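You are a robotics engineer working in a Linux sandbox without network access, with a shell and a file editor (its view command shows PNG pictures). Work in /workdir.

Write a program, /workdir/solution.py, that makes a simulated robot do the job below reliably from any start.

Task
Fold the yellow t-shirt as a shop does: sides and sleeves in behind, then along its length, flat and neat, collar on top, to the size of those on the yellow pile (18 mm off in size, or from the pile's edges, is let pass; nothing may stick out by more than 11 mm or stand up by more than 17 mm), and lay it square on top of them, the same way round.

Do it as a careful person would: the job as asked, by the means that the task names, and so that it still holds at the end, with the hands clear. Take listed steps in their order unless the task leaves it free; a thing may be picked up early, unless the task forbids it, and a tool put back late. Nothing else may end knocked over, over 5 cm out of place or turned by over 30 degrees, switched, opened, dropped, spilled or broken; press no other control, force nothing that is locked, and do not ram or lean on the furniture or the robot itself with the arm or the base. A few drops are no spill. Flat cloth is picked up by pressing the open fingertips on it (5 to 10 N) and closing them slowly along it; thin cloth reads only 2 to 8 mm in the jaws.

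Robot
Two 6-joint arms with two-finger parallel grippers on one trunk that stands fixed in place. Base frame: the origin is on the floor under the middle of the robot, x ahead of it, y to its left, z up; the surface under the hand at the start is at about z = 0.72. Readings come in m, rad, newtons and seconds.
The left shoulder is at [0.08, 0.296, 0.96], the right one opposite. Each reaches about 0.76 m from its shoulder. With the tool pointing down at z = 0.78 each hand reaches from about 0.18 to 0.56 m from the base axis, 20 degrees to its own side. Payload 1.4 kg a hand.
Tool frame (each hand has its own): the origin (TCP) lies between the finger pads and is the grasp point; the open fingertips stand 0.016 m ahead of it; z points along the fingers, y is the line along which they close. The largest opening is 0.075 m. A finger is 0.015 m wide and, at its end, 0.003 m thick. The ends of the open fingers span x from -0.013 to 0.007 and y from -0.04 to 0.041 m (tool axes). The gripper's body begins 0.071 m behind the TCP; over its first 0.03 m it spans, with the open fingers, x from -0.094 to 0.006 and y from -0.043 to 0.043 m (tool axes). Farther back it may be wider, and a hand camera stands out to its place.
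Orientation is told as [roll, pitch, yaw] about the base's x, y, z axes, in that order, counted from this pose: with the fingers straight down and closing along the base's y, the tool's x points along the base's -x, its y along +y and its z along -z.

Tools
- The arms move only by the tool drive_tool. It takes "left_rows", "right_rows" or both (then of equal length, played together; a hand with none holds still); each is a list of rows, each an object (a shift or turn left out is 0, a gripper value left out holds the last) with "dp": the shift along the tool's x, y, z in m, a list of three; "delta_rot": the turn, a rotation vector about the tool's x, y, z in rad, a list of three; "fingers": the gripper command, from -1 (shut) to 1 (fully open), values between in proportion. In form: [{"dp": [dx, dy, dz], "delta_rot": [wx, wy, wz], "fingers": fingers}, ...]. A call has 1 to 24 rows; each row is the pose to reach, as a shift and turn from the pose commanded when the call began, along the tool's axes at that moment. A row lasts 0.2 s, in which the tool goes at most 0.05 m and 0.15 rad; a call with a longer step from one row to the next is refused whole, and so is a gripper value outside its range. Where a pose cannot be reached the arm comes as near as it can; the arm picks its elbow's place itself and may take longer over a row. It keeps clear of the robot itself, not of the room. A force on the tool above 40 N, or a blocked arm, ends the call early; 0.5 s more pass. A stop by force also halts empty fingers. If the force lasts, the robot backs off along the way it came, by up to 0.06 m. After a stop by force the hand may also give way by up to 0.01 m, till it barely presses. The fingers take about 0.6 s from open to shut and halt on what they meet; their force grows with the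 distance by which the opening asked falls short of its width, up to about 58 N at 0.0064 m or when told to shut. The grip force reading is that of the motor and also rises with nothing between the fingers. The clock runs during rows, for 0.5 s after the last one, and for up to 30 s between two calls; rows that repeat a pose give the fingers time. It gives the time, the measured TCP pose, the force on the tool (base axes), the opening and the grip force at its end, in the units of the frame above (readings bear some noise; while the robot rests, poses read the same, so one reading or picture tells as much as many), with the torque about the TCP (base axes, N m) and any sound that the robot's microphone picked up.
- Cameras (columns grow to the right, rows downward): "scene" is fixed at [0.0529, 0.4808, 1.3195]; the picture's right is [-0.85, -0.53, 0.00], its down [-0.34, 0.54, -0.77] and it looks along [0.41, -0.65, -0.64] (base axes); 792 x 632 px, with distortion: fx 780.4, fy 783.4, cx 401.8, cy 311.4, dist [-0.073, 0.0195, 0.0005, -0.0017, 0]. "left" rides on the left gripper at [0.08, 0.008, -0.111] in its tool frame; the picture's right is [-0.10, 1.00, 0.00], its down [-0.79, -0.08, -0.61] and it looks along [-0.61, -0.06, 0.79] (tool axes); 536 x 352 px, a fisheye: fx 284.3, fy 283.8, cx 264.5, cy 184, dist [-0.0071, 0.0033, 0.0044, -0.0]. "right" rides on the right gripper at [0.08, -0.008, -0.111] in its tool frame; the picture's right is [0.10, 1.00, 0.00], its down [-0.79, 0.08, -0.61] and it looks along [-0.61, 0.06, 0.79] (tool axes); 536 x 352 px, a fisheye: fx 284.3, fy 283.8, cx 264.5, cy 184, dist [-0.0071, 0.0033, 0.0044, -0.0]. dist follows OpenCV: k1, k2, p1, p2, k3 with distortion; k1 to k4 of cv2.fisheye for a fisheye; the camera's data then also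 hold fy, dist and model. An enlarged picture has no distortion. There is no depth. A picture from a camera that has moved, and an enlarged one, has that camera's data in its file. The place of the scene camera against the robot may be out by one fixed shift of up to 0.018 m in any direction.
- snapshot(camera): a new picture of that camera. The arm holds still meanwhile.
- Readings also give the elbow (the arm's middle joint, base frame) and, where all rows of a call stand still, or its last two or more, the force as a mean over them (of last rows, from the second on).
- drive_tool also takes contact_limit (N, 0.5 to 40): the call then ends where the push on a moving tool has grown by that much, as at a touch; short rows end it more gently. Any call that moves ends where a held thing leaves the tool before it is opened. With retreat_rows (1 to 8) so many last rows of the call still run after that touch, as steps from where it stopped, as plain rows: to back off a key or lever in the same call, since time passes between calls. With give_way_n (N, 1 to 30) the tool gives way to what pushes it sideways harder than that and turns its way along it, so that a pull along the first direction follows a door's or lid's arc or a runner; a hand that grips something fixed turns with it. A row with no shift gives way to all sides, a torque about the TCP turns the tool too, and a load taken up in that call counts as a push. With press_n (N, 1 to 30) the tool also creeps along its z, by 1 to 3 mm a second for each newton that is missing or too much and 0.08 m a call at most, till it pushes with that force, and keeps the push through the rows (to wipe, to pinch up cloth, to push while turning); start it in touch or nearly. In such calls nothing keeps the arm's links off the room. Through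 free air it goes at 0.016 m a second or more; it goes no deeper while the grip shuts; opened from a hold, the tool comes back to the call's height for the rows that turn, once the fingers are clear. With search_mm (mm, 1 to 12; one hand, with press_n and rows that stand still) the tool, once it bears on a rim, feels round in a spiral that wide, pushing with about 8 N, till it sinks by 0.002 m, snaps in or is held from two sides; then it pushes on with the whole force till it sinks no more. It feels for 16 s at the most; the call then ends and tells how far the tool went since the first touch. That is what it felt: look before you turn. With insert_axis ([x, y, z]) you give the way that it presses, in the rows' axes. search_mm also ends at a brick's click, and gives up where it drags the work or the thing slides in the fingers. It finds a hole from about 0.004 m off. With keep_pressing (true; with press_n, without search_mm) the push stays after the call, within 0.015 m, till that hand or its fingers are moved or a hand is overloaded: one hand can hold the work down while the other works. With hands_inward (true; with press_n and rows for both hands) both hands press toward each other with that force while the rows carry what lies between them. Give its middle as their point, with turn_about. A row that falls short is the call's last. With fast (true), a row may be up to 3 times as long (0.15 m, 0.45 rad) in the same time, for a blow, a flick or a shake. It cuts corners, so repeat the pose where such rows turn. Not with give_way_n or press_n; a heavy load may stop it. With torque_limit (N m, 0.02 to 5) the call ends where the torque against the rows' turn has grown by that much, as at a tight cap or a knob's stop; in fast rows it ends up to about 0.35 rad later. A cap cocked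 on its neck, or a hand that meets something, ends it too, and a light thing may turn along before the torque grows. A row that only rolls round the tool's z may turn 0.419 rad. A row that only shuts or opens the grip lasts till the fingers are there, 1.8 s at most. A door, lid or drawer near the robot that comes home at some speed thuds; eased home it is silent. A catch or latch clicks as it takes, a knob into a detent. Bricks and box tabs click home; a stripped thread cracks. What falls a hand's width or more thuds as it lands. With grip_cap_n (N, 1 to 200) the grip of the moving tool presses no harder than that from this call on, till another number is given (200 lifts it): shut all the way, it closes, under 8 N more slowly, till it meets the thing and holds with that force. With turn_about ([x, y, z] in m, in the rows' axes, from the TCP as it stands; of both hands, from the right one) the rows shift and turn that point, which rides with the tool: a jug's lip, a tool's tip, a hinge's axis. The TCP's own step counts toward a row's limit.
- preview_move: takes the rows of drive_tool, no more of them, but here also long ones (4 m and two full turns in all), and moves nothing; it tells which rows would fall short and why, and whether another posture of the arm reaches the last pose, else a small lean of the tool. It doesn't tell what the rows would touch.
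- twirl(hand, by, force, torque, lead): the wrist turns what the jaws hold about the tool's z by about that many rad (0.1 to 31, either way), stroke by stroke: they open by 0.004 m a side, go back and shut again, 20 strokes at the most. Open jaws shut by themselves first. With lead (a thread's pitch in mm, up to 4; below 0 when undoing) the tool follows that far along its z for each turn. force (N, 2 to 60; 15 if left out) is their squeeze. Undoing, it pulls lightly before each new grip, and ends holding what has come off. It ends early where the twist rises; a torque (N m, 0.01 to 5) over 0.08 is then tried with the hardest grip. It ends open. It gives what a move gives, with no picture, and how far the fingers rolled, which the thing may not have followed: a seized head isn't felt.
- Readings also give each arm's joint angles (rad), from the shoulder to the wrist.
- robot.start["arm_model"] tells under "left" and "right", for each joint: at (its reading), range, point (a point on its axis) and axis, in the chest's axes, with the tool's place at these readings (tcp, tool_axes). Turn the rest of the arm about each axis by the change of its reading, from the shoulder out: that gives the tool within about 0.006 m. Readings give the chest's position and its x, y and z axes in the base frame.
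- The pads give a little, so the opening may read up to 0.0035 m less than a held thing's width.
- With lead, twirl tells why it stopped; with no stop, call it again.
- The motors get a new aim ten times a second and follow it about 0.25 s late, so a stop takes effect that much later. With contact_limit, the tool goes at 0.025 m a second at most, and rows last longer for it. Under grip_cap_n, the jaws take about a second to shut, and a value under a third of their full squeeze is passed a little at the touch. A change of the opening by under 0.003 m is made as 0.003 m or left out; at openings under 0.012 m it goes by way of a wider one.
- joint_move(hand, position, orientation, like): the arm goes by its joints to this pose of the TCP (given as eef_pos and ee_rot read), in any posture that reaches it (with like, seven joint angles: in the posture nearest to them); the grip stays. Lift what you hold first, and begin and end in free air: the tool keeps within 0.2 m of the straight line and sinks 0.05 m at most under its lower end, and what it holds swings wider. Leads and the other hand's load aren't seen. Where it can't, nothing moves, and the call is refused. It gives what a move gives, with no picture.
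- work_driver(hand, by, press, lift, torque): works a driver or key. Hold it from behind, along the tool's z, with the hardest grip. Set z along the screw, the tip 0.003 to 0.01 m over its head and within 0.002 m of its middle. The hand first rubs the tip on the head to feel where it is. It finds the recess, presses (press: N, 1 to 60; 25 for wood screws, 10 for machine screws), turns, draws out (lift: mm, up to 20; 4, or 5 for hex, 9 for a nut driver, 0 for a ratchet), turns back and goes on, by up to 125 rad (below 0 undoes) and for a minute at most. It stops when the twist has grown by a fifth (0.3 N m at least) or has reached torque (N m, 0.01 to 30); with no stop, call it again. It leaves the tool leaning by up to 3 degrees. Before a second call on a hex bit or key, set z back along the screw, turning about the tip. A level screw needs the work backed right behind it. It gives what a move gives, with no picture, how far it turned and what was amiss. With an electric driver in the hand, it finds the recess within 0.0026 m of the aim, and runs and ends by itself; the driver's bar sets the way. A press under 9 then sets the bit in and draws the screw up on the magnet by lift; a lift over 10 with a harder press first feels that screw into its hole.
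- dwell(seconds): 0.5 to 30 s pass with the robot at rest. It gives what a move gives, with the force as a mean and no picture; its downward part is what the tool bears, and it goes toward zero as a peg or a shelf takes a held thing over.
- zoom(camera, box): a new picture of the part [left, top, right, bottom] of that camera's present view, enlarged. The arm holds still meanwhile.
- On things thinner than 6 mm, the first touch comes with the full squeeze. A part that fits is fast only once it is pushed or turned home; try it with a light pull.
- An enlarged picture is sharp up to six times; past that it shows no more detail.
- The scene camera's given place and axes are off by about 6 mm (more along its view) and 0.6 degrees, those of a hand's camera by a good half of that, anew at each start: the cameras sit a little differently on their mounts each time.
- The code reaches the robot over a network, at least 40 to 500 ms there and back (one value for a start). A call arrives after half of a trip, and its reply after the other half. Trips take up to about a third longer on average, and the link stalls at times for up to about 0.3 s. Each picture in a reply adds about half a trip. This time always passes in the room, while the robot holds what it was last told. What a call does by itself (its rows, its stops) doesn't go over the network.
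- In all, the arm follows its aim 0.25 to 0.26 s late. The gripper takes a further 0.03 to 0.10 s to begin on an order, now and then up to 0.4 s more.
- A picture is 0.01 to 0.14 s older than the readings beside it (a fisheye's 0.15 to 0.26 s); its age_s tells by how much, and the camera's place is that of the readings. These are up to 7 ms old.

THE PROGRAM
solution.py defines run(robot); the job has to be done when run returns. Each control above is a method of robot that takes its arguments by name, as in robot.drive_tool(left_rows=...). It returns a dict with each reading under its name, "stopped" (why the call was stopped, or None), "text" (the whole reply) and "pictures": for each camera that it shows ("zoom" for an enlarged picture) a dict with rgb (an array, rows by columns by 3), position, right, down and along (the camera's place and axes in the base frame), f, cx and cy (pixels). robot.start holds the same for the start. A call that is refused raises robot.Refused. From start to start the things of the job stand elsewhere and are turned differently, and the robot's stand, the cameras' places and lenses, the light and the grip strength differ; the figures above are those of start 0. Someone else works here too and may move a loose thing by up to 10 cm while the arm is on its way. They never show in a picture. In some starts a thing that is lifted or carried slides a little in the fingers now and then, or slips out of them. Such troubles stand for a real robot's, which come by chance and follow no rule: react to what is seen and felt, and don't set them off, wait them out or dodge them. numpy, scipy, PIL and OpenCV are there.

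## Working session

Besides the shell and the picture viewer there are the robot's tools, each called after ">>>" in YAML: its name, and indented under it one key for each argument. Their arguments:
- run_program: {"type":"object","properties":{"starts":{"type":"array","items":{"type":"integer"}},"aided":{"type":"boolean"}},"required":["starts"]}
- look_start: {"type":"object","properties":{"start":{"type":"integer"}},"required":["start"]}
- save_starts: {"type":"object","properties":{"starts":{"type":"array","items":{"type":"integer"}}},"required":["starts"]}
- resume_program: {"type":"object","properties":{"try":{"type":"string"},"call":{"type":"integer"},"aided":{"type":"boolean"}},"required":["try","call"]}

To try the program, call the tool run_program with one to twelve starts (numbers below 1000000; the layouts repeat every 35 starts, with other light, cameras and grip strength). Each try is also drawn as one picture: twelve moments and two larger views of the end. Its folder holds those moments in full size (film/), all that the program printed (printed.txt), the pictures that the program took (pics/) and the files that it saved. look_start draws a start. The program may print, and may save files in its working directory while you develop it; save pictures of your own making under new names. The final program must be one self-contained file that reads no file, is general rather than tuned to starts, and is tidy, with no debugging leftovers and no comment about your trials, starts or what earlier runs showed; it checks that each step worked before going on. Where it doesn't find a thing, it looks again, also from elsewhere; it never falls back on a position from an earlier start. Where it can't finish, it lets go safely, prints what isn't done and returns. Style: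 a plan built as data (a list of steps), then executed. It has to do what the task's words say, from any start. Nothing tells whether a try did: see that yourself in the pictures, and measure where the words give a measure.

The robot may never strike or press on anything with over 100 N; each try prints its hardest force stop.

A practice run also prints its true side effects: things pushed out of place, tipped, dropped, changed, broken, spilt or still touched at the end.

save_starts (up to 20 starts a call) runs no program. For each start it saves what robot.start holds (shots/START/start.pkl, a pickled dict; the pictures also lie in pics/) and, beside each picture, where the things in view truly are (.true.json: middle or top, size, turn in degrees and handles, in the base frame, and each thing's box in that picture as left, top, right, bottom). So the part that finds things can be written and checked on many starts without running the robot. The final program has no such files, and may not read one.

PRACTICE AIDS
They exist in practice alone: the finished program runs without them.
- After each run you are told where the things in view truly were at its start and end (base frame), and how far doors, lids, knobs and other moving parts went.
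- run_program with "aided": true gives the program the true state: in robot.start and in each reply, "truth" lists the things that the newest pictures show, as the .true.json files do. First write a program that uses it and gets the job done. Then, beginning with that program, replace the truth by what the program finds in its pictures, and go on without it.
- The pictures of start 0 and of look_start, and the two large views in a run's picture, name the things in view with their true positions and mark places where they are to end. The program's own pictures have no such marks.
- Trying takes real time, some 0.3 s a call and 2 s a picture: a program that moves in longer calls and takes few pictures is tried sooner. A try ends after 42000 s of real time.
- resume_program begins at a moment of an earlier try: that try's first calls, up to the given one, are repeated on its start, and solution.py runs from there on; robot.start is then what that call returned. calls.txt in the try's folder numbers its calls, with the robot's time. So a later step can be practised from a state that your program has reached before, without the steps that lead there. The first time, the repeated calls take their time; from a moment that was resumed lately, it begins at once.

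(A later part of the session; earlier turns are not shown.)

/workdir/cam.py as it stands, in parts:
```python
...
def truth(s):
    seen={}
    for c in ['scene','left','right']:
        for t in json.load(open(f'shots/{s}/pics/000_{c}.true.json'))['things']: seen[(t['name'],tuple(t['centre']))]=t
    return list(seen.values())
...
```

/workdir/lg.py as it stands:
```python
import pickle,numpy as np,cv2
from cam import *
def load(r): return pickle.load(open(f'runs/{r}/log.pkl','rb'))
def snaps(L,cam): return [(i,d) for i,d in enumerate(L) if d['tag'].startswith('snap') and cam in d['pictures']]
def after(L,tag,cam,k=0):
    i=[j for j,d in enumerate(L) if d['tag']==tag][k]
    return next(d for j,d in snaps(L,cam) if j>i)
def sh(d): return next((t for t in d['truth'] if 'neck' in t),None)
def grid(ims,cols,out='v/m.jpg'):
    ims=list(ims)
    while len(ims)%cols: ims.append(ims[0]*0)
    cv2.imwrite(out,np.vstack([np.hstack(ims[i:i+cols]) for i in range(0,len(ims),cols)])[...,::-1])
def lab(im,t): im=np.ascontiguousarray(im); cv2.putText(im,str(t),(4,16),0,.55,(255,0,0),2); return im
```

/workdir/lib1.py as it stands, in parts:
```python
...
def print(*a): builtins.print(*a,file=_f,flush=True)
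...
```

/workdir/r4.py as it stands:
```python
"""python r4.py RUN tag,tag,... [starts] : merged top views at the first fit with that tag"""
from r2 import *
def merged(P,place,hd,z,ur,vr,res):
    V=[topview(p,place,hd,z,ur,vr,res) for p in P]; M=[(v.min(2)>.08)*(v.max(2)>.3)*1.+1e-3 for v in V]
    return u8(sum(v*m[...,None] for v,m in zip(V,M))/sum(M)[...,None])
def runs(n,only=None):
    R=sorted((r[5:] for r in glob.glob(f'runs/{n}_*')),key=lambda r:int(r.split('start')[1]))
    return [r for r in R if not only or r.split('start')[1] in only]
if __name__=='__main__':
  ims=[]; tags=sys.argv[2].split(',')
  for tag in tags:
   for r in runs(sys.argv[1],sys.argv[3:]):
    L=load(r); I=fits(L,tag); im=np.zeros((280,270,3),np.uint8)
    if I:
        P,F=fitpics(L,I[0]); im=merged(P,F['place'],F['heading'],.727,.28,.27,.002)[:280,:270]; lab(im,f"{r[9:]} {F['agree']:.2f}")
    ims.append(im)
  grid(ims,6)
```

View /workdir/start0/pics/000_scene.png

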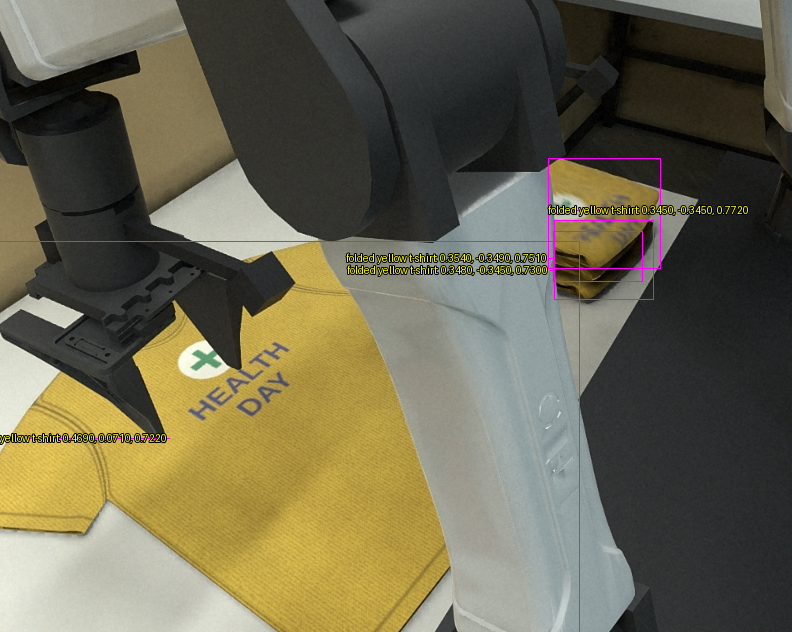

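View /workdir/v/m.jpg

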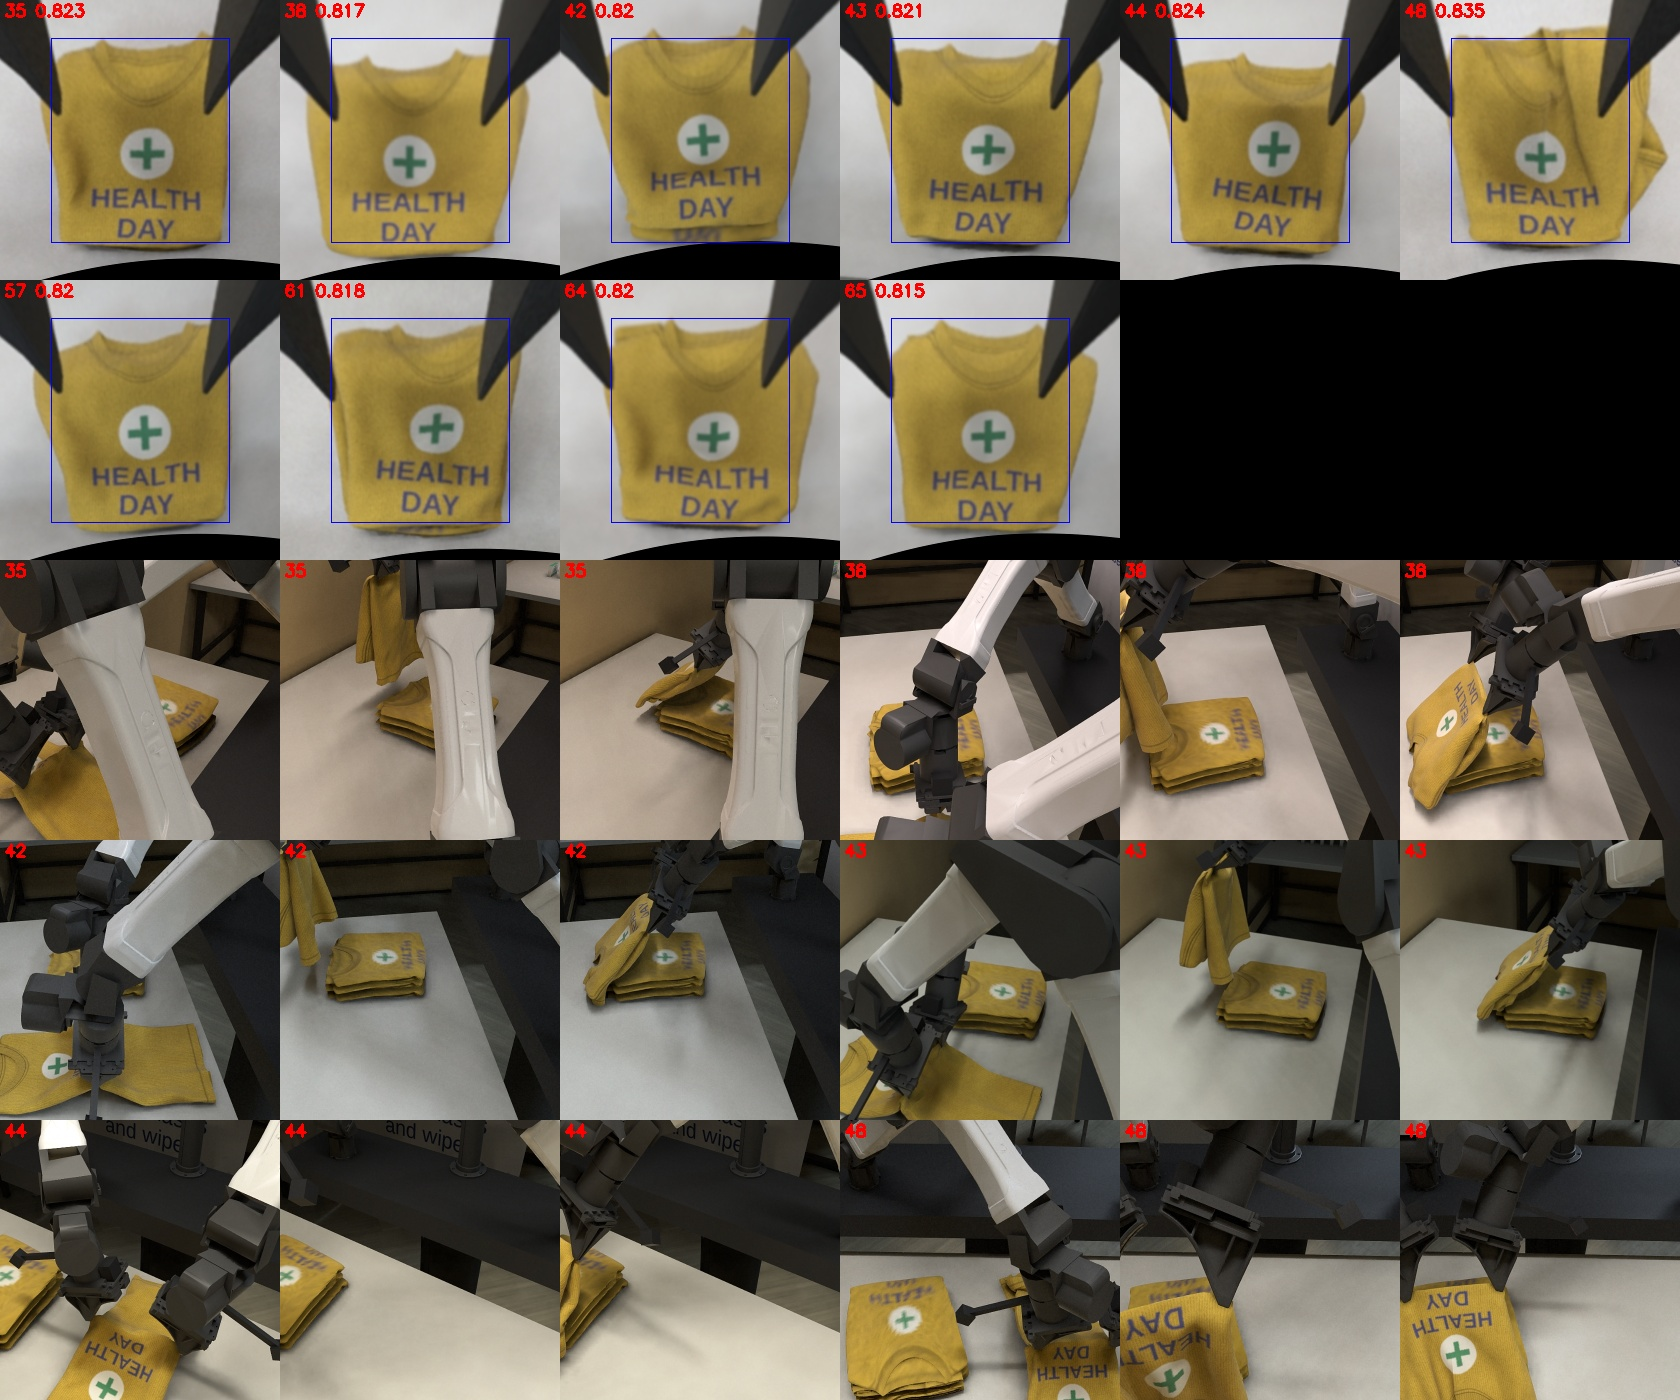

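```bash
cd /workdir; which gcc g++ cc clang tcc rustc go as ld node; nproc; free -g; python -V; pip list 2>/dev/null | head -40; cat r1.py; cat r2.py
```

```text
2
               total        used        free      shared  buff/cache   available
Mem:               3           0           3           0           0           3
Swap:              0           0           0
Python 3.13.15
from off import *
import sys
def truths(r):
    out=[]
    for l in open(f'runs/{r}/log.txt'):
        if l.startswith('TRUTH'): _,k,x=l.split(' ',2); out.append((k,*eval(x)))
    return out
def loc(P,o,h): P=np.array(P); return np.c_[(P[:,:2]-o)@unit(h),(P[:,:2]-o)@unit(h+90),P[:,2]]
def f(X,z=None): return ' '.join('(%4d %4d'%(x[0]*1e3,x[1]*1e3)+(')' if z is None else ' %3d)'%((x[2]-z)*1e3)) for x in X)
def order(X): return X[np.argsort(np.arctan2(X[:,1],X[:,0]))]
if __name__=='__main__':
  for r in sorted(glob.glob(f'runs/{sys.argv[1]}_*')):
    r=r[5:]; print(r,open(f'runs/{r}/log.txt').readline().strip()[4:])
    for k,t,pl in truths(r):
        if t and k in('fold_sides','turn_strip'):
            nk=np.array(t['neck'][:2]); c=np.array(t['corners'])[:,:2]; hem=c[np.argsort(np.linalg.norm(c-nk,axis=1))[2:]].mean(0); h=bearing(nk-hem); o=nk-unit(h)*.2435
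            print('   ',k[:6],f(order(loc(t['corners'],o,h))),'own',f(loc(t['own_corners'],o,h)),t['top_z'],t['lies_open'])
        if t and pl and k in('fold_onto_pile','pat'):
            o,h=np.array(pl[-1][0][:2]),pl[-1][1]
            print('   ',k[:6],f(order(loc(t['corners'],o,h))),'own',f(loc(t['own_corners']+[t['neck']],o,h),.782),t['top_z'],t['lies_open'])
from r1 import *
def fitpics(L,i):
    """pictures belonging to the last fit logged at entry i, with their errors"""
    A=arms(L); F=L[i]['fits'][-1]; P=[]; j=i
    idx=[k for k in range(i,0,-1) if L[k]['tag'].startswith('snap') and next(iter(L[k]['pictures'])) in HANDS][:len(F['errors'])][::-1]
    for k,(h,e) in zip(idx,F['errors']): p=pic(A,L[k]); p.error=e; p.truth=L[k].get('truth'); P.append(p)
    return P,F
def fits(L,key): return [i for i,d in enumerate(L) if 'fits' in d and key in d['tag']]
def u8(v): return np.ascontiguousarray(np.clip(v*215,0,255).astype(np.uint8))
if __name__=='__main__':
  ims=[]
  for r in sorted(glob.glob(f'runs/{sys.argv[1]}_*')):
    r=r[5:]; L=load(r); I=fits(L,'shirt_is_on_pile')
    if not I: continue
    P,F=fitpics(L,I[0]); k,t,pl=next(x for x in truths(r) if x[0]=='fold_onto_pile'); c,h=np.array(pl[-1][0][:2]),pl[-1][1]
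    im=u8(topview(P[0],c,h,.79,.17,.17,.001)); cv2.rectangle(im,(170-107,170-122),(170+107,170+122),(0,0,255),1)
    for k,col in (('corners',(255,0,0)),('own_corners',(0,150,0))):
        for x in t[k]: d=np.array(x[:2])-c; cv2.circle(im,(int(170-d@unit(h+90)*1e3),int(170-d@unit(h)*1e3)),3,col,-1)
    ims.append(lab(im,f"{r[9:]} {t['lies_open']} {t['top_z']}"))
  grid(ims,4)which: no gcc in (/usr/local/sbin:/usr/local/bin:/usr/sbin:/usr/bin:/sbin:/bin)
which: no g++ in (/usr/local/sbin:/usr/local/bin:/usr/sbin:/usr/bin:/sbin:/bin)
which: no cc in (/usr/local/sbin:/usr/local/bin:/usr/sbin:/usr/bin:/sbin:/bin)
which: no clang in (/usr/local/sbin:/usr/local/bin:/usr/sbin:/usr/bin:/sbin:/bin)
which: no tcc in (/usr/local/sbin:/usr/local/bin:/usr/sbin:/usr/bin:/sbin:/bin)
which: no rustc in (/usr/local/sbin:/usr/local/bin:/usr/sbin:/usr/bin:/sbin:/bin)
which: no go in (/usr/local/sbin:/usr/local/bin:/usr/sbin:/usr/bin:/sbin:/bin)
which: no as in (/usr/local/sbin:/usr/local/bin:/usr/sbin:/usr/bin:/sbin:/bin)
which: no ld in (/usr/local/sbin:/usr/local/bin:/usr/sbin:/usr/bin:/sbin:/bin)
which: no node in (/usr/local/sbin:/usr/local/bin:/usr/sbin:/usr/bin:/sbin:/bin)
```

```bash
cd /workdir; python r1.py 014 2>&1 | head -60; grep TRUTH runs/014_start35/log.txt | cut -c1-900 | tail -4; ls runs/014_start35 runs/014_start35/film
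```

```text
014_start215 {'SIDE_SPAN': 0.395, 'FOLD_SPAN': 0.145, 'LANDING': 0.15, 'PAT': -0.085}
014_start35 {'SIDE_SPAN': 0.395, 'FOLD_SPAN': 0.145, 'LANDING': 0.125, 'PAT': 0}
    fold_s (-220  -96) ( 248  -70) ( 232  100) (-221   96) own (-224   67) (-227  -24) ( 137   45) ( 160  -45) 0.748 0.48
    turn_s (-209  -98) ( 246  -70) ( 232  101) (-223   98) own (-227   38) (-223  -28) ( 137   48) ( 158  -45) 0.75 0.47
    fold_o (-110  -84) ( 118  -82) (  95  124) (-108  101) own ( 123   63  12) ( 129  -39   8) (  36   32   5) (  72   -6  20) ( 114   -6  24) 0.823 0.27
014_start38 {'SIDE_SPAN': 0.395, 'FOLD_SPAN': 0.17, 'LANDING': 0.125, 'PAT': 0}
    fold_s (-228  -94) ( 242  -88) ( 231  103) (-229   94) own (-232   21) (-228  -15) ( 141   18) ( 153  -53) 0.743 0.51
    turn_s (-215  -89) ( 240  -89) ( 232  102) (-227   89) own (-229   14) (-222  -11) ( 140   21) ( 152  -52) 0.743 0.48
    fold_o (-111  -76) (  86 -139) (  88  146) (-118  106) own ( 102  109   3) ( 101  -97  -3) ( 104  -76  17) (  69   35  10) ( 110   15   3) 0.817 0.32
014_start42 {'SIDE_SPAN': 0.395, 'FOLD_SPAN': 0.17, 'LANDING': 0.15, 'PAT': 0}
    fold_s (-231  -97) ( 241  -93) ( 234   93) (-227   97) own (-237   31) (-233  -21) ( 137   61) ( 151  -66) 0.743 0.51
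    turn_s (-216  -95) ( 237  -93) ( 236   94) (-227   95) own (-232   26) (-228  -17) ( 138   63) ( 147  -62) 0.744 0.47
    fold_o ( -89  -88) ( 106 -146) ( 134  117) ( -88   91) own ( 144   84  -7) ( 143 -102 -16) ( 118  -40   5) ( 103   13   6) ( 134    0   3) 0.82 0.31
014_start43 {'SIDE_SPAN': 0.395, 'FOLD_SPAN': 0.145, 'LANDING': 0.125, 'PAT': 0}
    fold_s (-229  -96) ( 245  -86) ( 233   91) (-230   96) own (-238   32) (-228  -12) ( 149   66) ( 152  -67) 0.743 0.51
    turn_s (-225  -91) ( 243  -85) ( 234   91) (-230   91) own (-236   25) (-227   -5) ( 152   67) ( 150  -66) 0.741 0.49
    fold_o (-119  -81) (  90 -127) (  87  137) (-112   89) own ( 100  108   2) ( 112  -67   5) (  84  -12  19) (  89   13  16) ( 106  -10   5) 0.821 0.29
014_start44 {'SIDE_SPAN': 0.395, 'FOLD_SPAN': 0.17, 'LANDING': 0.125, 'PAT': -0.085}
    fold_s (-223  -95) ( 247  -74) ( 231  102) (-225   95) own (-229   44) (-234  -17) ( 113   62) ( 159  -59) 0.75 0.48
    turn_s (-214  -92) ( 259  -57) ( 236  103) (-224   92) own (-223   29) (-227  -14) ( 114   68) ( 156  -54) 0.75 0.47
    fold_o (-114  -78) (  93 -122) ( 105  138) (-109   93) own ( 109  118 -11) (  73  -87   5) (  52   20   6) ( 100   18   1) ( 120  -22   1) 0.824 0.3
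    pat (-115  -79) (  93 -122) ( 104  138) (-109   93) own ( 109  118 -11) (  73  -87   5) (  52   20   6) ( 100   18   1) ( 120  -22   1) 0.823 0.3
014_start48 {'SIDE_SPAN': 0.385, 'FOLD_SPAN': 0.145, 'LANDING': 0.15, 'PAT': 0}
    fold_s (-214  -70) ( 245  -78) ( 232   94) (-215   70) own (-216   36) (-213  -59) ( 136   48) ( 160  -47) 0.768 0.44
    turn_s (-187  -84) ( 256  -59) ( 242   95) (-216   84) own (-218   47) (-192  -75) ( 141   66) ( 155  -37) 0.772 0.42
    fold_o (-108  -82) ( 103 -114) ( 122   92) (-107   83) own ( 130   54   8) (  73  -96   4) ( 110  -44   7) (  83  -25  10) ( 128   35  13) 0.835 0.3
014_start51 {'SIDE_SPAN': 0.385, 'FOLD_SPAN': 0.17, 'LANDING': 0.15, 'PAT': 0}
    fold_s (-213  -98) ( 251  -77) ( 224   92) (-206   98) own (-205   70) (-224  -29) ( 132   43) ( 161  -68) 0.753 0.45
    turn_s (-212  -91) ( 243  -76) ( 236   93) (-221   91) own (-224   28) (-226  -19) ( 141   57) ( 153  -58) 0.752 0.45
014_start57 {'SIDE_SPAN': 0.385, 'FOLD_SPAN': 0.145, 'LANDING': 0.125, 'PAT': -0.085}
    fold_s (-228  -96) ( 240 -101) ( 231   90) (-217   96) own (-229   24) (-228  -21) ( 154   60) ( 167  -76) 0.748 0.5
    turn_s (-223  -86) ( 236  -99) ( 232   93) (-225   86) own (-231    9) (-224   -9) ( 155   63) ( 164  -71) 0.745 0.48
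    fold_o (-109  -88) ( 106  -97) (  79  140) (-120   90) own (  82   53  10) ( 112  -33   5) (  48   34  16) (  87   31   7) ( 109    1   2) 0.82 0.29
    pat (-110  -89) ( 106  -97) (  79  141) (-121   92) own (  82   53  10) ( 112  -33   5) (  48   34  16) (  87   31   7) ( 110    1   3) 0.818 0.29
014_start61 {'SIDE_SPAN': 0.385, 'FOLD_SPAN': 0.17, 'LANDING': 0.125, 'PAT': 0}
    fold_s (-212 -101) ( 251  -71) ( 229   90) (-207  101) own (-226   36) (-221  -39) ( 129   57) ( 160  -55) 0.755 0.44
    turn_s (-187  -97) ( 259  -56) ( 237   90) (-219   97) own (-227   29) (-210  -44) ( 135   68) ( 156  -47) 0.754 0.44
    fold_o (-105  -78) ( 109 -118) ( 114  106) (-108   88) own ( 118   66   8) ( 134  -59   6) (  75   48  10) (  77  -40  20) ( 123  -22   6) 0.818 0.28
014_start64 {'SIDE_SPAN': 0.385, 'FOLD_SPAN': 0.145, 'LANDING': 0.15, 'PAT': 0}
    fold_s (-213  -96) ( 250  -72) ( 231  100) (-223   96) own (-232   33) (-225  -34) ( 134   80) ( 158  -56) 0.757 0.5
    turn_s (-209  -95) ( 247  -73) ( 233  101) (-225   95) own (-229   29) (-223  -33) ( 141   84) ( 155  -53) 0.756 0.48
    fold_o (-124  -84) (  66 -142) ( 114  105) (-110   95) own ( 120   46  12) ( 103  -87   9) (  79  -44  25) (  66  -11   7) ( 104  -19  16) 0.82 0.3
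014_start65 {'SIDE_SPAN': 0.385, 'FOLD_SPAN': 0.17, 'LANDING': 0.15, 'PAT': -0.085}
    fold_s (-223  -98) ( 242  -90) ( 232   93) (-225   98) own (-235   41) (-228  -18) ( 139   45) ( 151  -61) 0.748 0.5
    turn_s (-217  -80) ( 241  -89) ( 233   93) (-228   80) own (-232   24) (-222    0) ( 139   45) ( 152  -59) 0.754 0.45
    fold_o (-110  -89) (  91 -137) ( 113   95) (-112   90) own ( 119   38  13) ( 121  -76   9) (  86  -12   5) (  70  -20  11) ( 114   -4  11) 0.815 0.29
    pat (-111  -89) (  91 -137) ( 113   95) (-114   89) own ( 119   38  13) ( 121  -76   9) (  86  -12   5) (  70  -20  11) ( 114   -4  11) 0.812 0.29
TRUTH fold_onto_pile ({'name': 'yellow t-shirt', 'centre': [0.38, -0.177, 0.796], 'corners': [[0.262, -0.267, 0.79], [0.491, -0.277, 0.793], [0.479, -0.069, 0.794], [0.274, -0.081, 0.801]], 'top_z': 0.823, 'own_corners': [[0.504, -0.131, 0.794], [0.504, -0.234, 0.79], [0.415, -0.157, 0.787], [0.449, -0.198, 0.802]], 'lies_open': 0.27, 'neck': [0.491, -0.2, 0.806]}, [([0.38, -0.188, 0.73], -5.0), ([0.386, -0.192, 0.751], -2.0), ([0.377, -0.188, 0.772], -3.0)])
TRUTH return_pile ({'name': 'yellow t-shirt', 'centre': [0.373, -0.288, 0.794], 'corners': [[0.259, -0.381, 0.789], [0.488, -0.384, 0.793], [0.491, -0.199, 0.789], [0.268, -0.191, 0.792]], 'top_z': 0.821, 'own_corners': [[0.496, -0.232, 0.792], [0.499, -0.34, 0.791], [0.41, -0.266, 0.787], [0.442, -0.307, 0.801]], 'lies_open': 0.27, 'neck': [0.484, -0.306, 0.805]}, [([0.381, -0.308, 0.73], -2.0), ([0.389, -0.312, 0.751], 1.0), ([0.376, -0.316, 0.772], -1.0)])
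TRUTH return_pile ({'name': 'yellow t-shirt', 'centre': [0.373, -0.314, 0.794], 'corners': [[0.484, -0.415, 0.793], [0.494, -0.23, 0.788], [0.272, -0.212, 0.791], [0.255, -0.402, 0.789]], 'top_z': 0.821, 'own_corners': [[0.498, -0.263, 0.791], [0.497, -0.371, 0.791], [0.41, -0.293, 0.787], [0.441, -0.336, 0.801]], 'lies_open': 0.27, 'neck': [0.483, -0.337, 0.804]}, [([0.38, -0.336, 0.73], -4.0), ([0.385, -0.341, 0.751], -2.0), ([0.375, -0.342, 0.772], -4.0)])
TRUTH return_pile ({'name': 'yellow t-shirt', 'centre': [0.372, -0.316, 0.794], 'corners': [[0.482, -0.419, 0.793], [0.495, -0.235, 0.788], [0.273, -0.213, 0.791], [0.253, -0.402, 0.789]], 'top_z': 0.821, 'own_corners': [[0.499, -0.267, 0.791], [0.495, -0.376, 0.791], [0.41, -0.297, 0.787], [0.44, -0.34, 0.801]], 'lies_open': 0.27, 'neck': [0.482, -0.341, 0.804]}, [([0.379, -0.34, 0.73], -5.0), ([0.384, -0.344, 0.751], -3.0), ([0.374, -0.344, 0.772], -5.0)])
runs/014_start35:
calls.txt
film
film.png
log.pkl
log.txt
pics
printed.txt
solution.py

runs/014_start35/film:
00_0s.png
01_17s.png
02_36s.png
03_62s.png
04_76s.png
05_95s.png
06_107s.png
07_132s.png
08_144s.png
09_162s.png
10_195s.png
11_215s.png
```

```bash
cd /workdir; python r4.py 017 one_side_is_in,sides_are_in; cp v/m.jpg v/a.jpg; python r4.py 017 hem_is_far,length_is_folded; cp v/m.jpg v/b.jpg; cat off.py | head -40
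```

```text
"""offline helpers: run the program's own vision on logged pictures"""
import pickle,numpy as np,cv2,glob,time
from lg import load,snaps,after,sh,grid,lab
exec(''.join(open(f'/workdir/src/{f}.py').read() for f in('a_geom','b_vision','c_shapes')))
np.set_printoptions(precision=1,suppress=True,linewidth=200)
def arms(L): return {h:Arm(h,L[0]) for h in HANDS}
def pic(A,d,h=None):
    h=h or next(iter(d['pictures'])); A[h].read(d); return Picture(d['pictures'][h],A[h])
def pics(A,L,tag,k=0,hands=HANDS):
    i=[j for j,d in enumerate(L) if d['tag']==tag][k]+1; out=[]
    while i<len(L) and L[i]['tag'].startswith('snap'):
        if next(iter(L[i]['pictures'])) in hands: out.append(pic(A,L[i])); out[-1].truth=L[i].get('truth')
        i+=1
    return out
def tshirt(P):
    t=next(x for p in P for x in p.truth if 'neck' in x); return t
def flat_truth(t):
    c=np.array(t['own_corners'])[:,:2]; o=(c[0]+c[1])/2; hd=bearing(np.array(t['neck'][:2])-o); return Thing(SHIRT,o-unit(hd)*HEM,hd)
def pile_truth(P):
    t=max((x for p in P for x in p.truth if x['name'].startswith('folded')),key=lambda x:x['centre'][2]); return np.array(t['centre'][:2]),t['yaw']+90
def calibrate(A,L,truth=False):
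    P=pics(A,L,'look',0)+pics(A,L,'look',1)
    g=flat_truth(tshirt(P)) if truth else search(P,SHIRT,(.3,.65,-.2,.3),np.arange(-30,31,5))
    t=fit(P,g,1e-4 if truth else .05,ERROR_SPREAD,(.06,.045,.03,.018,.01,.008))
    for h in HANDS: A[h].usual_error=A[h].error=np.mean([p.error for p in P if p.arm.hand==h],0)
    return t,g,P
def draw(p,t,txt=''):
    im=np.ascontiguousarray(np.clip(p.image*215,0,255).astype(np.uint8)); X,N=t.outline(); ok,uv,_=p.edges(X,N,.008)
    for q,k in zip(p.pixels(X),ok): cv2.circle(im,tuple(int(x) for x in np.clip(q,-999,999)),2,(0,0,255) if k else (255,0,0),-1)
    return lab(im,txt)
def topview(p,place,hd,z,ur=.17,vr=.17,res=.001):
    U,V=np.meshgrid(np.arange(ur,-ur,-res),np.arange(vr,-vr,-res),indexing='ij'); X=np.dstack([place+U[...,None]*unit(hd)+V[...,None]*unit(hd+90),U*0+z])
    return cv2.remap(p.image,p.pixels(X).astype(np.float32),None,cv2.INTER_LINEAR)
RUNS=[r[5:] for r in sorted(glob.glob('runs/013_*')+glob.glob('runs/010_*'))]
```

View /workdir/v/a.jpg

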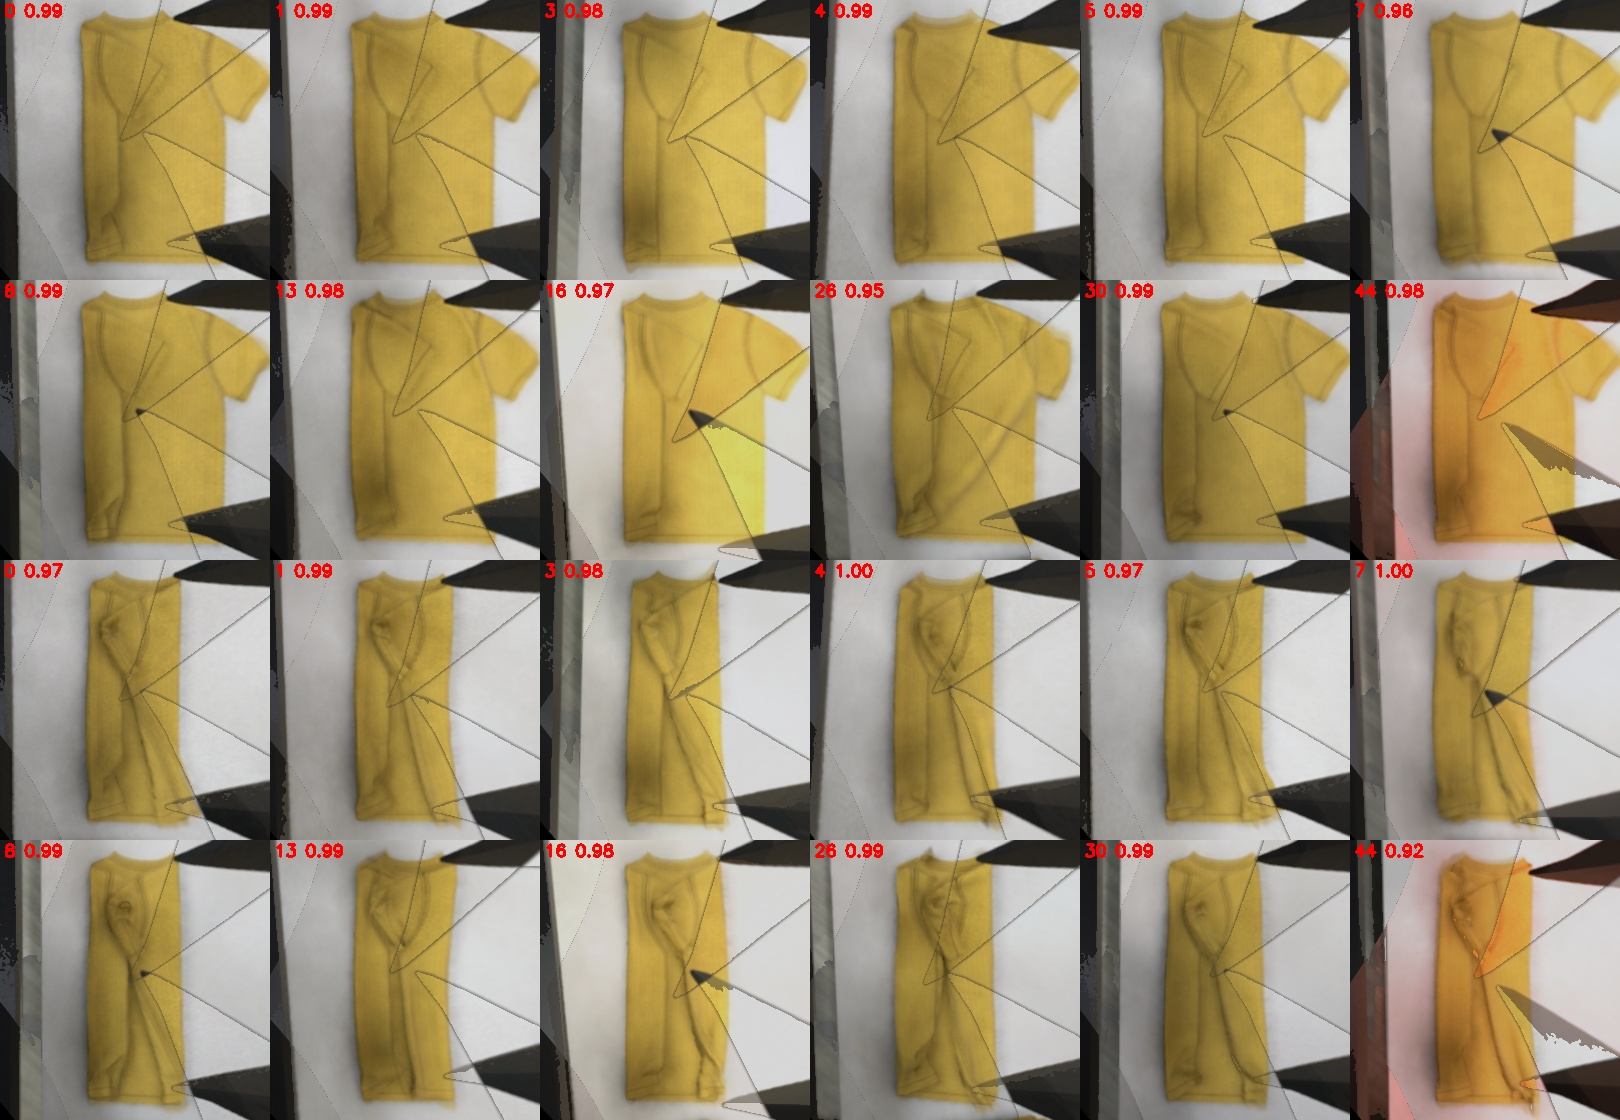

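View /workdir/v/b.jpg

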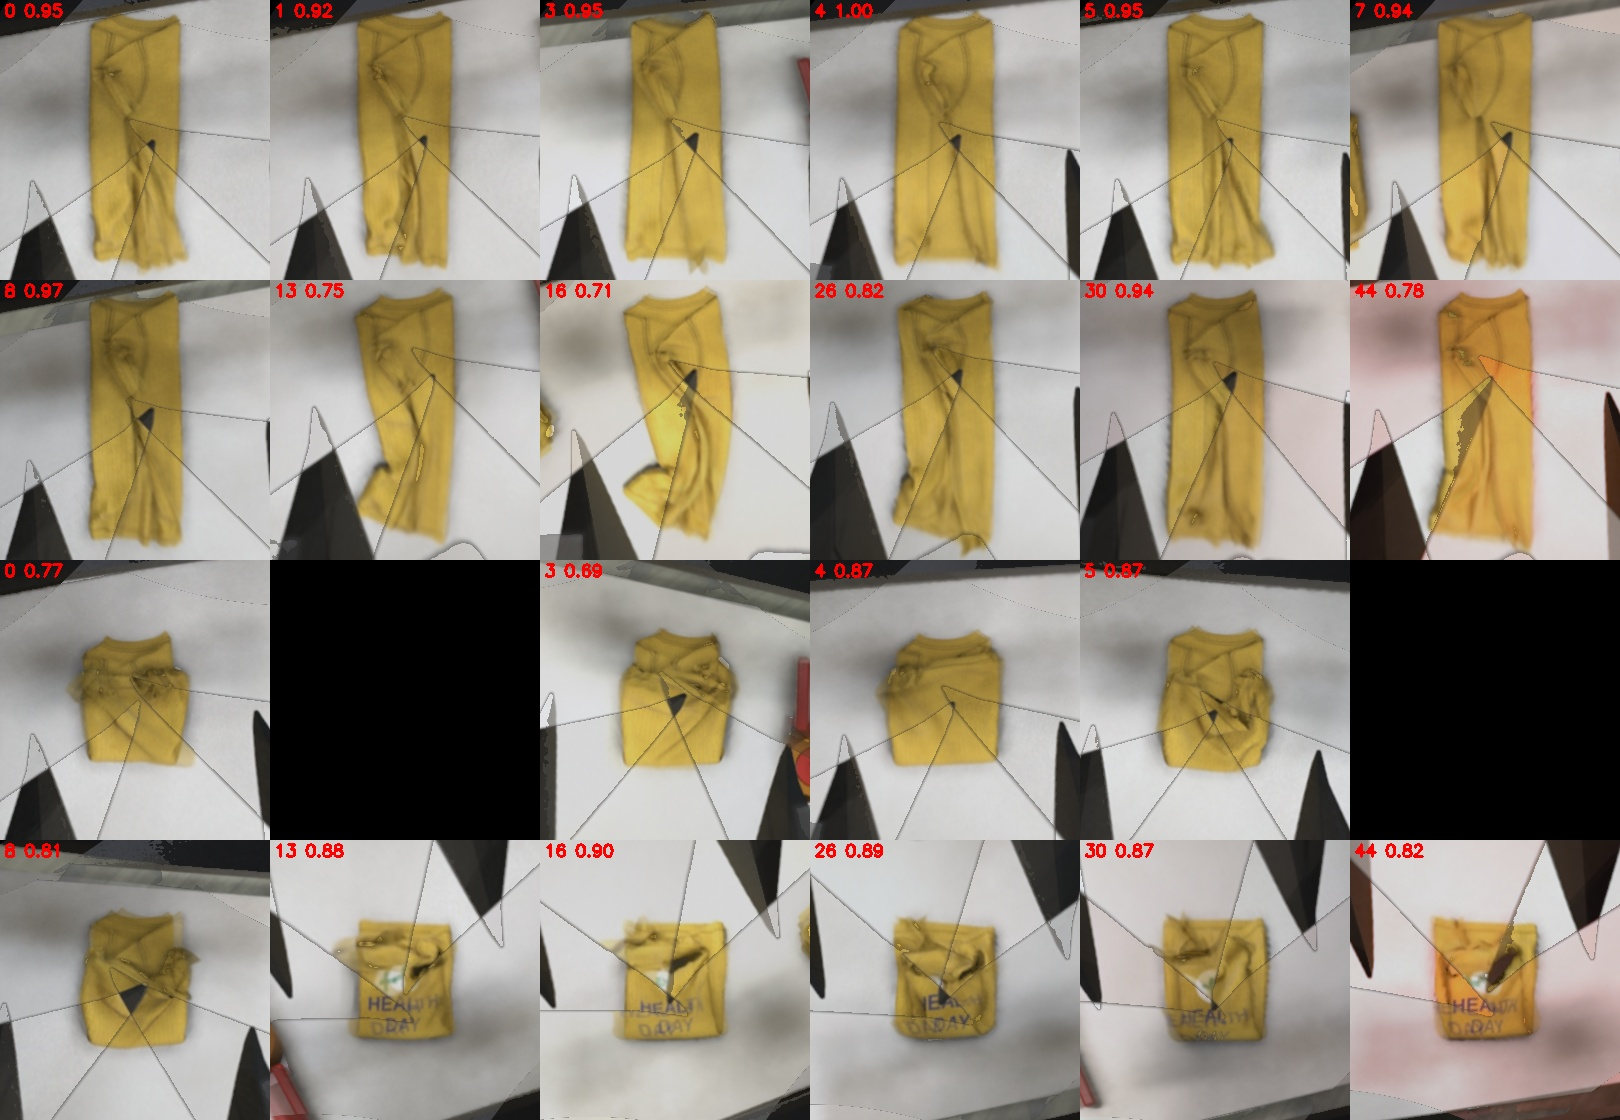

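```bash
cd /workdir; for s in 215 51; do echo == $s; cat runs/014_start$s/printed.txt | head -5; grep -n -B6 TROUBLE runs/014_start$s/log.txt | cut -c1-200 | head -30; done; python - <<'E'
from cam import truth
import numpy as np
for k in range(35):
    T=truth(k); p=max((x for x in T if x['name'].startswith('folded')),key=lambda x:x['centre'][2],default=None); s=[x for x in T if 'neck' in x][0]
    print(k,p and (p['centre'][:2],p['yaw']+90),s['centre'][:2],s['top_z'],end=' | ' if k%2==0 else '\n')
E
grep -v '^ ' runs/014_start35/log.txt | grep -v TRUTH | cut -c1-90 | tail -52
```

```text
== 215
Not done: turn the shirt within reach of both hands (the shirt is not to be seen as it should lie).
Not done: fold the sides and sleeves in behind.
Not done: turn the shirt back.
Not done: draw the pile within reach.
Not done: fold the shirt along its length onto the pile.
31-      l [0.4309 0.2235 0.7882] off [-8.4  3.8 -6.5] F [0.4, 0.5, -0.8] 0.0499
32-      r [ 0.4952 -0.152   0.7862] off [ 6.1  0.  -6.3] F [-0.8, 0.2, -1.7] 0.0499
33-18 side_is_in_reach/find_shirt/find/move/follow 16 t=32.1 real=417 
34-      l [0.302  0.2022 0.9638] off [ 2.  -1.7 -1.2] F [-0.1, 1.1, -0.9] 0.075
35-      r [ 0.28   -0.1364  0.9656] off [ 0.  -0.2  0.6] F [0.1, -0.6, -1.2] 0.075
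36-  FIT 20 SHIRT [0.4178 0.0434] 26.2 [] 175 0.99 cpu 0.03
37:TROUBLE the shirt's left side is out of reach
--
67-      r [ 0.3094 -0.085   1.0164] off [-0.6 -0.7  1.4] F [-1.3, -1.1, 0.1] 0.075
68-  FIT 36 SHIRT [0.5189 0.0218] 49.3 [] 137 0.67 cpu 0.02
69-37 side_is_in_reach/find_shirt/find/move/follow 9 t=60.5 real=903 
70-      l [0.2803 0.1746 1.0367] off [ 0.3 -1.1  1.7] F [2.9, -1.6, 2.5] 0.075
71-      r [ 0.26   -0.1634  1.0345] off [-0.   0.9 -0.5] F [1.7, 2.7, 2.4] 0.075
72-  FIT 39 SHIRT [0.5225 0.0152] 49.0 [] 135 0.58 cpu 0.03
73:TROUBLE the shirt is not to be seen as it should lie
--
84-      r [ 0.3101 -0.0863  1.0132] off [ 0.1 -2.  -1.8] F [-2.7, -4.0, -3.1] 0.075
85-  FIT 47 SHIRT [0.5196 0.0216] 49.3 [] 136 0.66 cpu 0.02
86-48 turn_shirt/find_shirt/find/move/follow 9 t=72.7 real=958 
87-      l [0.2807 0.1761 1.0356] off [0.7 0.4 0.6] F [1.1, -0.3, 0.1] 0.075
88-      r [ 0.2618 -0.162   1.0347] off [ 1.8  2.3 -0.3] F [0.3, 0.0, -0.8] 0.075
89-  FIT 50 SHIRT [0.5239 0.0142] 49.0 [] 139 0.58 cpu 0.02
90:TROUBLE the shirt is not to be seen as it should lie
== 51
Not done: fold the shirt along its length onto the pile (the shirt is not to be seen as it should lie).
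Not done: push the pile back to its place (the pile is not to be seen as it should lie).
122-70 fold_onto_pile/pinch/press 4 t=101.4 real=2549 
123-      l [0.3997 0.2028 0.7263] off [-1.1 -0.6 -2.7] F [-0.6, 1.0, 7.3] 0.0397
124-      r [0.4282 0.0379 0.7225] off [-0.   2.4 -6.5] F [-1.0, -2.6, 3.8] 0.04
125-71 fold_onto_pile/pinch 4 t=108.2 real=2940 
126-      l [0.3992 0.2027 0.7262] off [-1.6 -0.7 -2.8] F [-1.0, 0.6, 8.6] 0.0
127-      r [0.4283 0.0402 0.7212] off [ 0.1  4.6 -7.8] F [-2.0, -2.1, 7.2] 0.0051
128:TROUBLE the left hand holds no cloth
--
171-      l [ 0.2472 -0.1281  0.8064] off [14.3  4.8 14.4] F [0.9, 1.9, 0.3] 0.0043
172-      r [ 0.296  -0.2929  0.8029] off [10.7  1.8 10.9] F [1.7, 1.4, 1.4] 0.0038
173-    >> left hand out of reach, approached as far as the arm can: row 8 (row 8: the arm would meet the robot's body; short by 0.008 m and 0.0 rad)
174-99 fold_onto_pile/release/follow 5 t=141.1 real=4198 stopped in row 3 (left hand): the arm was blocked (arm near the robot's body); the commanded pose is now the measured one
175-      l [ 0.2468 -0.128   0.8059] off [ 13.9   4.8 -65.6] F [-0.2, 1.3, 0.1] 0.0305
176-      r [ 0.2939 -0.2932  0.8019] off [ 12.1   4.3 -66. ] F [-0.2, 0.4, 0.2] 0.0297
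177:TROUBLE a move was stopped: stopped in row 3 (left hand): the arm was blocked (arm near the robot's body); the commanded pose is now the measured one
--
187-      r [ 0.3095 -0.0604  1.0151] off [-0.5 -0.4  0.1] F [3.5, 3.3, 2.9] 0.0751
188-  FIT 107 STRIP [ 0.4124 -0.0269] 97.1 [ 12.  11.   6.  12. -26.   5. -13.   9.] 16 0.1 cpu 0.02
189-108 find_shirt/find/move/follow 9 t=152.3 real=4351 
190-      l [0.2815 0.2354 1.036 ] off [ 1.5 -0.8  1. ] F [2.2, -0.7, 1.2] 0.0751
191-      r [ 0.2613 -0.1394  1.0341] off [ 1.3  0.6 -0.9] F [-0.2, 1.2, 0.8] 0.0751
192-  FIT 110 STRIP [ 0.525  -0.1073] 26.8 [  7.  -7.   6.  -9. -20.   5. -14.   9.] 30 0.18 cpu 0.02
193:TROUBLE the shirt is not to be seen as it should lie
--
208-118 pile_is_home/find_pile/find/move/follow 6 t=173.3 real=4527 
209-      r [ 0.3429 -0.2841  1.0102] off [0.  0.5 0.2] F [-0.7, -0.4, -1.5] 0.0751
210-  FIT 119 PILE [ 0.3775 -0.2933] 14.8 [] 38 0.79 cpu 0.01
211-120 pile_is_home/find_pile/find/move/follow 9 t=175.8 real=4535 
212-      r [ 0.2935 -0.3649  1.03  ] off [ 0.6 -0.2 -0. ] F [0.0, 1.5, -1.6] 0.0751
213-  FIT 121 PILE [ 0.3727 -0.3002] 14.5 [] 36 0.75 cpu 0.01
0 ([0.345, -0.345], -3.0) [0.469, 0.071] 0.728 | 1 ([0.438, -0.461], -5.0) [0.46, 0.001] 0.727
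2 ([0.418, -0.409], -5.0) [0.48, 0.045] 0.728 | 3 ([0.475, -0.548], 2.0) [0.506, -0.073] 0.728
4 ([0.31, -0.403], 0.0) [0.434, 0.064] 0.728 | 5 ([0.328, -0.399], 14.0) [0.42, -0.006] 0.728
6 ([0.469, -0.378], 5.0) [0.437, 0.103] 0.727 | 7 ([0.405, -0.291], -6.0) [0.52, 0.118] 0.728
8 ([0.352, -0.369], 3.0) [0.539, 0.093] 0.728 | 9 None [0.504, 0.095] 0.727
10 ([0.416, -0.48], -1.0) [0.497, -0.004] 0.728 | 11 ([0.359, -0.447], -1.0) [0.467, 0.023] 0.728
12 ([0.442, -0.472], 9.0) [0.479, -0.027] 0.728 | 13 ([0.343, -0.514], 14.0) [0.471, -0.071] 0.728
14 ([0.336, -0.34], -2.0) [0.466, 0.065] 0.728 | 15 ([0.333, -0.498], -2.0) [0.473, -0.069] 0.728
16 ([0.355, -0.312], 16.0) [0.458, 0.095] 0.728 | 17 ([0.325, -0.448], -4.0) [0.449, 0.065] 0.728
18 ([0.326, -0.405], -4.0) [0.468, 0.053] 0.728 | 19 ([0.347, -0.449], 14.0) [0.417, -0.001] 0.728
20 ([0.366, -0.451], 2.0) [0.466, 0.045] 0.728 | 21 ([0.433, -0.379], 3.0) [0.468, 0.095] 0.728
22 ([0.315, -0.384], -10.0) [0.483, 0.021] 0.728 | 23 ([0.354, -0.401], 11.0) [0.48, 0.047] 0.728
24 ([0.357, -0.349], -14.0) [0.443, 0.09] 0.728 | 25 ([0.365, -0.403], 8.0) [0.455, 0.025] 0.728
26 ([0.483, -0.343], 4.0) [0.481, 0.152] 0.728 | 27 ([0.383, -0.418], -3.0) [0.475, 0.024] 0.728
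28 ([0.314, -0.41], -6.0) [0.487, 0.04] 0.728 | 29 None [0.428, 0.082] 0.728
30 ([0.396, -0.445], -16.0) [0.475, -0.042] 0.728 | 31 ([0.37, -0.311], -5.0) [0.522, 0.096] 0.728
32 ([0.321, -0.368], -7.0) [0.45, 0.039] 0.728 | 33 ([0.353, -0.329], 3.0) [0.492, 0.098] 0.728
34 ([0.316, -0.333], -6.0) [0.439, 0.097] 0.728 | 44 turn_strip/turn/slide/move/follow 14 t=80.4 real=2458 
45 turn_strip/turn/slide/press/move/follow 5 t=82.1 real=2481 
46 turn_strip/turn/slide/press 4 t=83.6 real=2547 
47 turn_strip/turn/slide/follow 21 t=88.7 real=2858 
48 turn_strip/turn/slide/move/follow 5 t=90.4 real=2928 
49 strip_is_ahead/find_shirt/find/move/follow 17 t=94.6 real=2941 
53 fetch_pile/find_pile/find/move/follow 11 t=98.4 real=2959 
55 fetch_pile/slide/move/follow 7 t=100.9 real=2967 
56 fetch_pile/slide/press/move/follow 5 t=102.7 real=2977 
57 fetch_pile/slide/press 4 t=104.1 real=2993 
58 fetch_pile/slide/follow 11 t=107.0 real=3027 
59 fetch_pile/slide/move/follow 5 t=108.8 real=3043 
60 pile_is_near/find_pile/find/move/follow 7 t=110.8 real=3052 
63 fold_onto_pile/aim_at_shirt/move/follow 21 t=116.5 real=3072 
66 fold_onto_pile/aim_at_shirt/move/follow 7 t=119.2 real=3085 
69 fold_onto_pile/pinch/press/move/follow 4 t=121.3 real=3123 
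70 fold_onto_pile/pinch/press 4 t=122.8 real=3209 
71 fold_onto_pile/pinch 4 t=129.9 real=3790 
72 fold_onto_pile/carry/follow 4 t=131.4 real=3901 
74 fold_onto_pile/carry/follow 19 t=136.3 real=4160 
78 fold_onto_pile/carry/follow 9 t=139.8 real=4358 
82 fold_onto_pile/carry/follow 10 t=143.4 real=4558 
84 fold_onto_pile/release/follow 5 t=145.4 real=4639 
86 fold_onto_pile/move/follow 18 t=150.1 real=4653 
87 shirt_is_on_pile/find_pile/find/move/follow 7 t=152.2 real=4658 
90 return_pile/move/follow 21 t=158.0 real=4677 
91 return_pile/move/follow 8 t=159.3 real=4683 
92 return_pile/follow 17 t=160.2 real=4687 
93 return_pile/follow 11 t=161.9 real=4745 stopped in row 5 (right hand): the force on the
TROUBLE a move was stopped: stopped in row 5 (right hand): the force on the tool passed it
94 let_go/move/follow 6 t=164.0 real=4795 
95 return_pile/move/follow 8 t=166.3 real=4801 
96 return_pile/move/follow 8 t=167.6 real=4804 
97 return_pile/follow 17 t=168.5 real=4809 
98 return_pile/follow 11 t=171.4 real=4864 
99 pile_is_home/find_pile/find/move/follow 21 t=176.4 real=4900 
TROUBLE the pile is not back in its place
102 let_go/move/follow 3 t=178.4 real=4907 
103 return_pile/move/follow 21 t=183.3 real=4916 
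104 return_pile/move/follow 8 t=185.6 real=4921 
105 return_pile/follow 7 t=187.7 real=4949 
106 return_pile/follow 7 t=189.8 real=5004 
107 pile_is_home/find_pile/find/move/follow 21 t=194.7 real=5018 
TROUBLE the pile is not back in its place
110 let_go/move/follow 3 t=196.7 real=5028 
111 return_pile/move/follow 20 t=201.4 real=5044 
112 return_pile/move/follow 8 t=203.7 real=5051 
113 return_pile/follow 6 t=205.6 real=5079 
114 return_pile/follow 7 t=207.7 real=5145 
115 pile_is_home/find_pile/find/move/follow 21 t=212.6 real=5187 
TROUBLE the pile is not back in its place
118 let_go/move/follow 3 t=214.6 real=5196 
```

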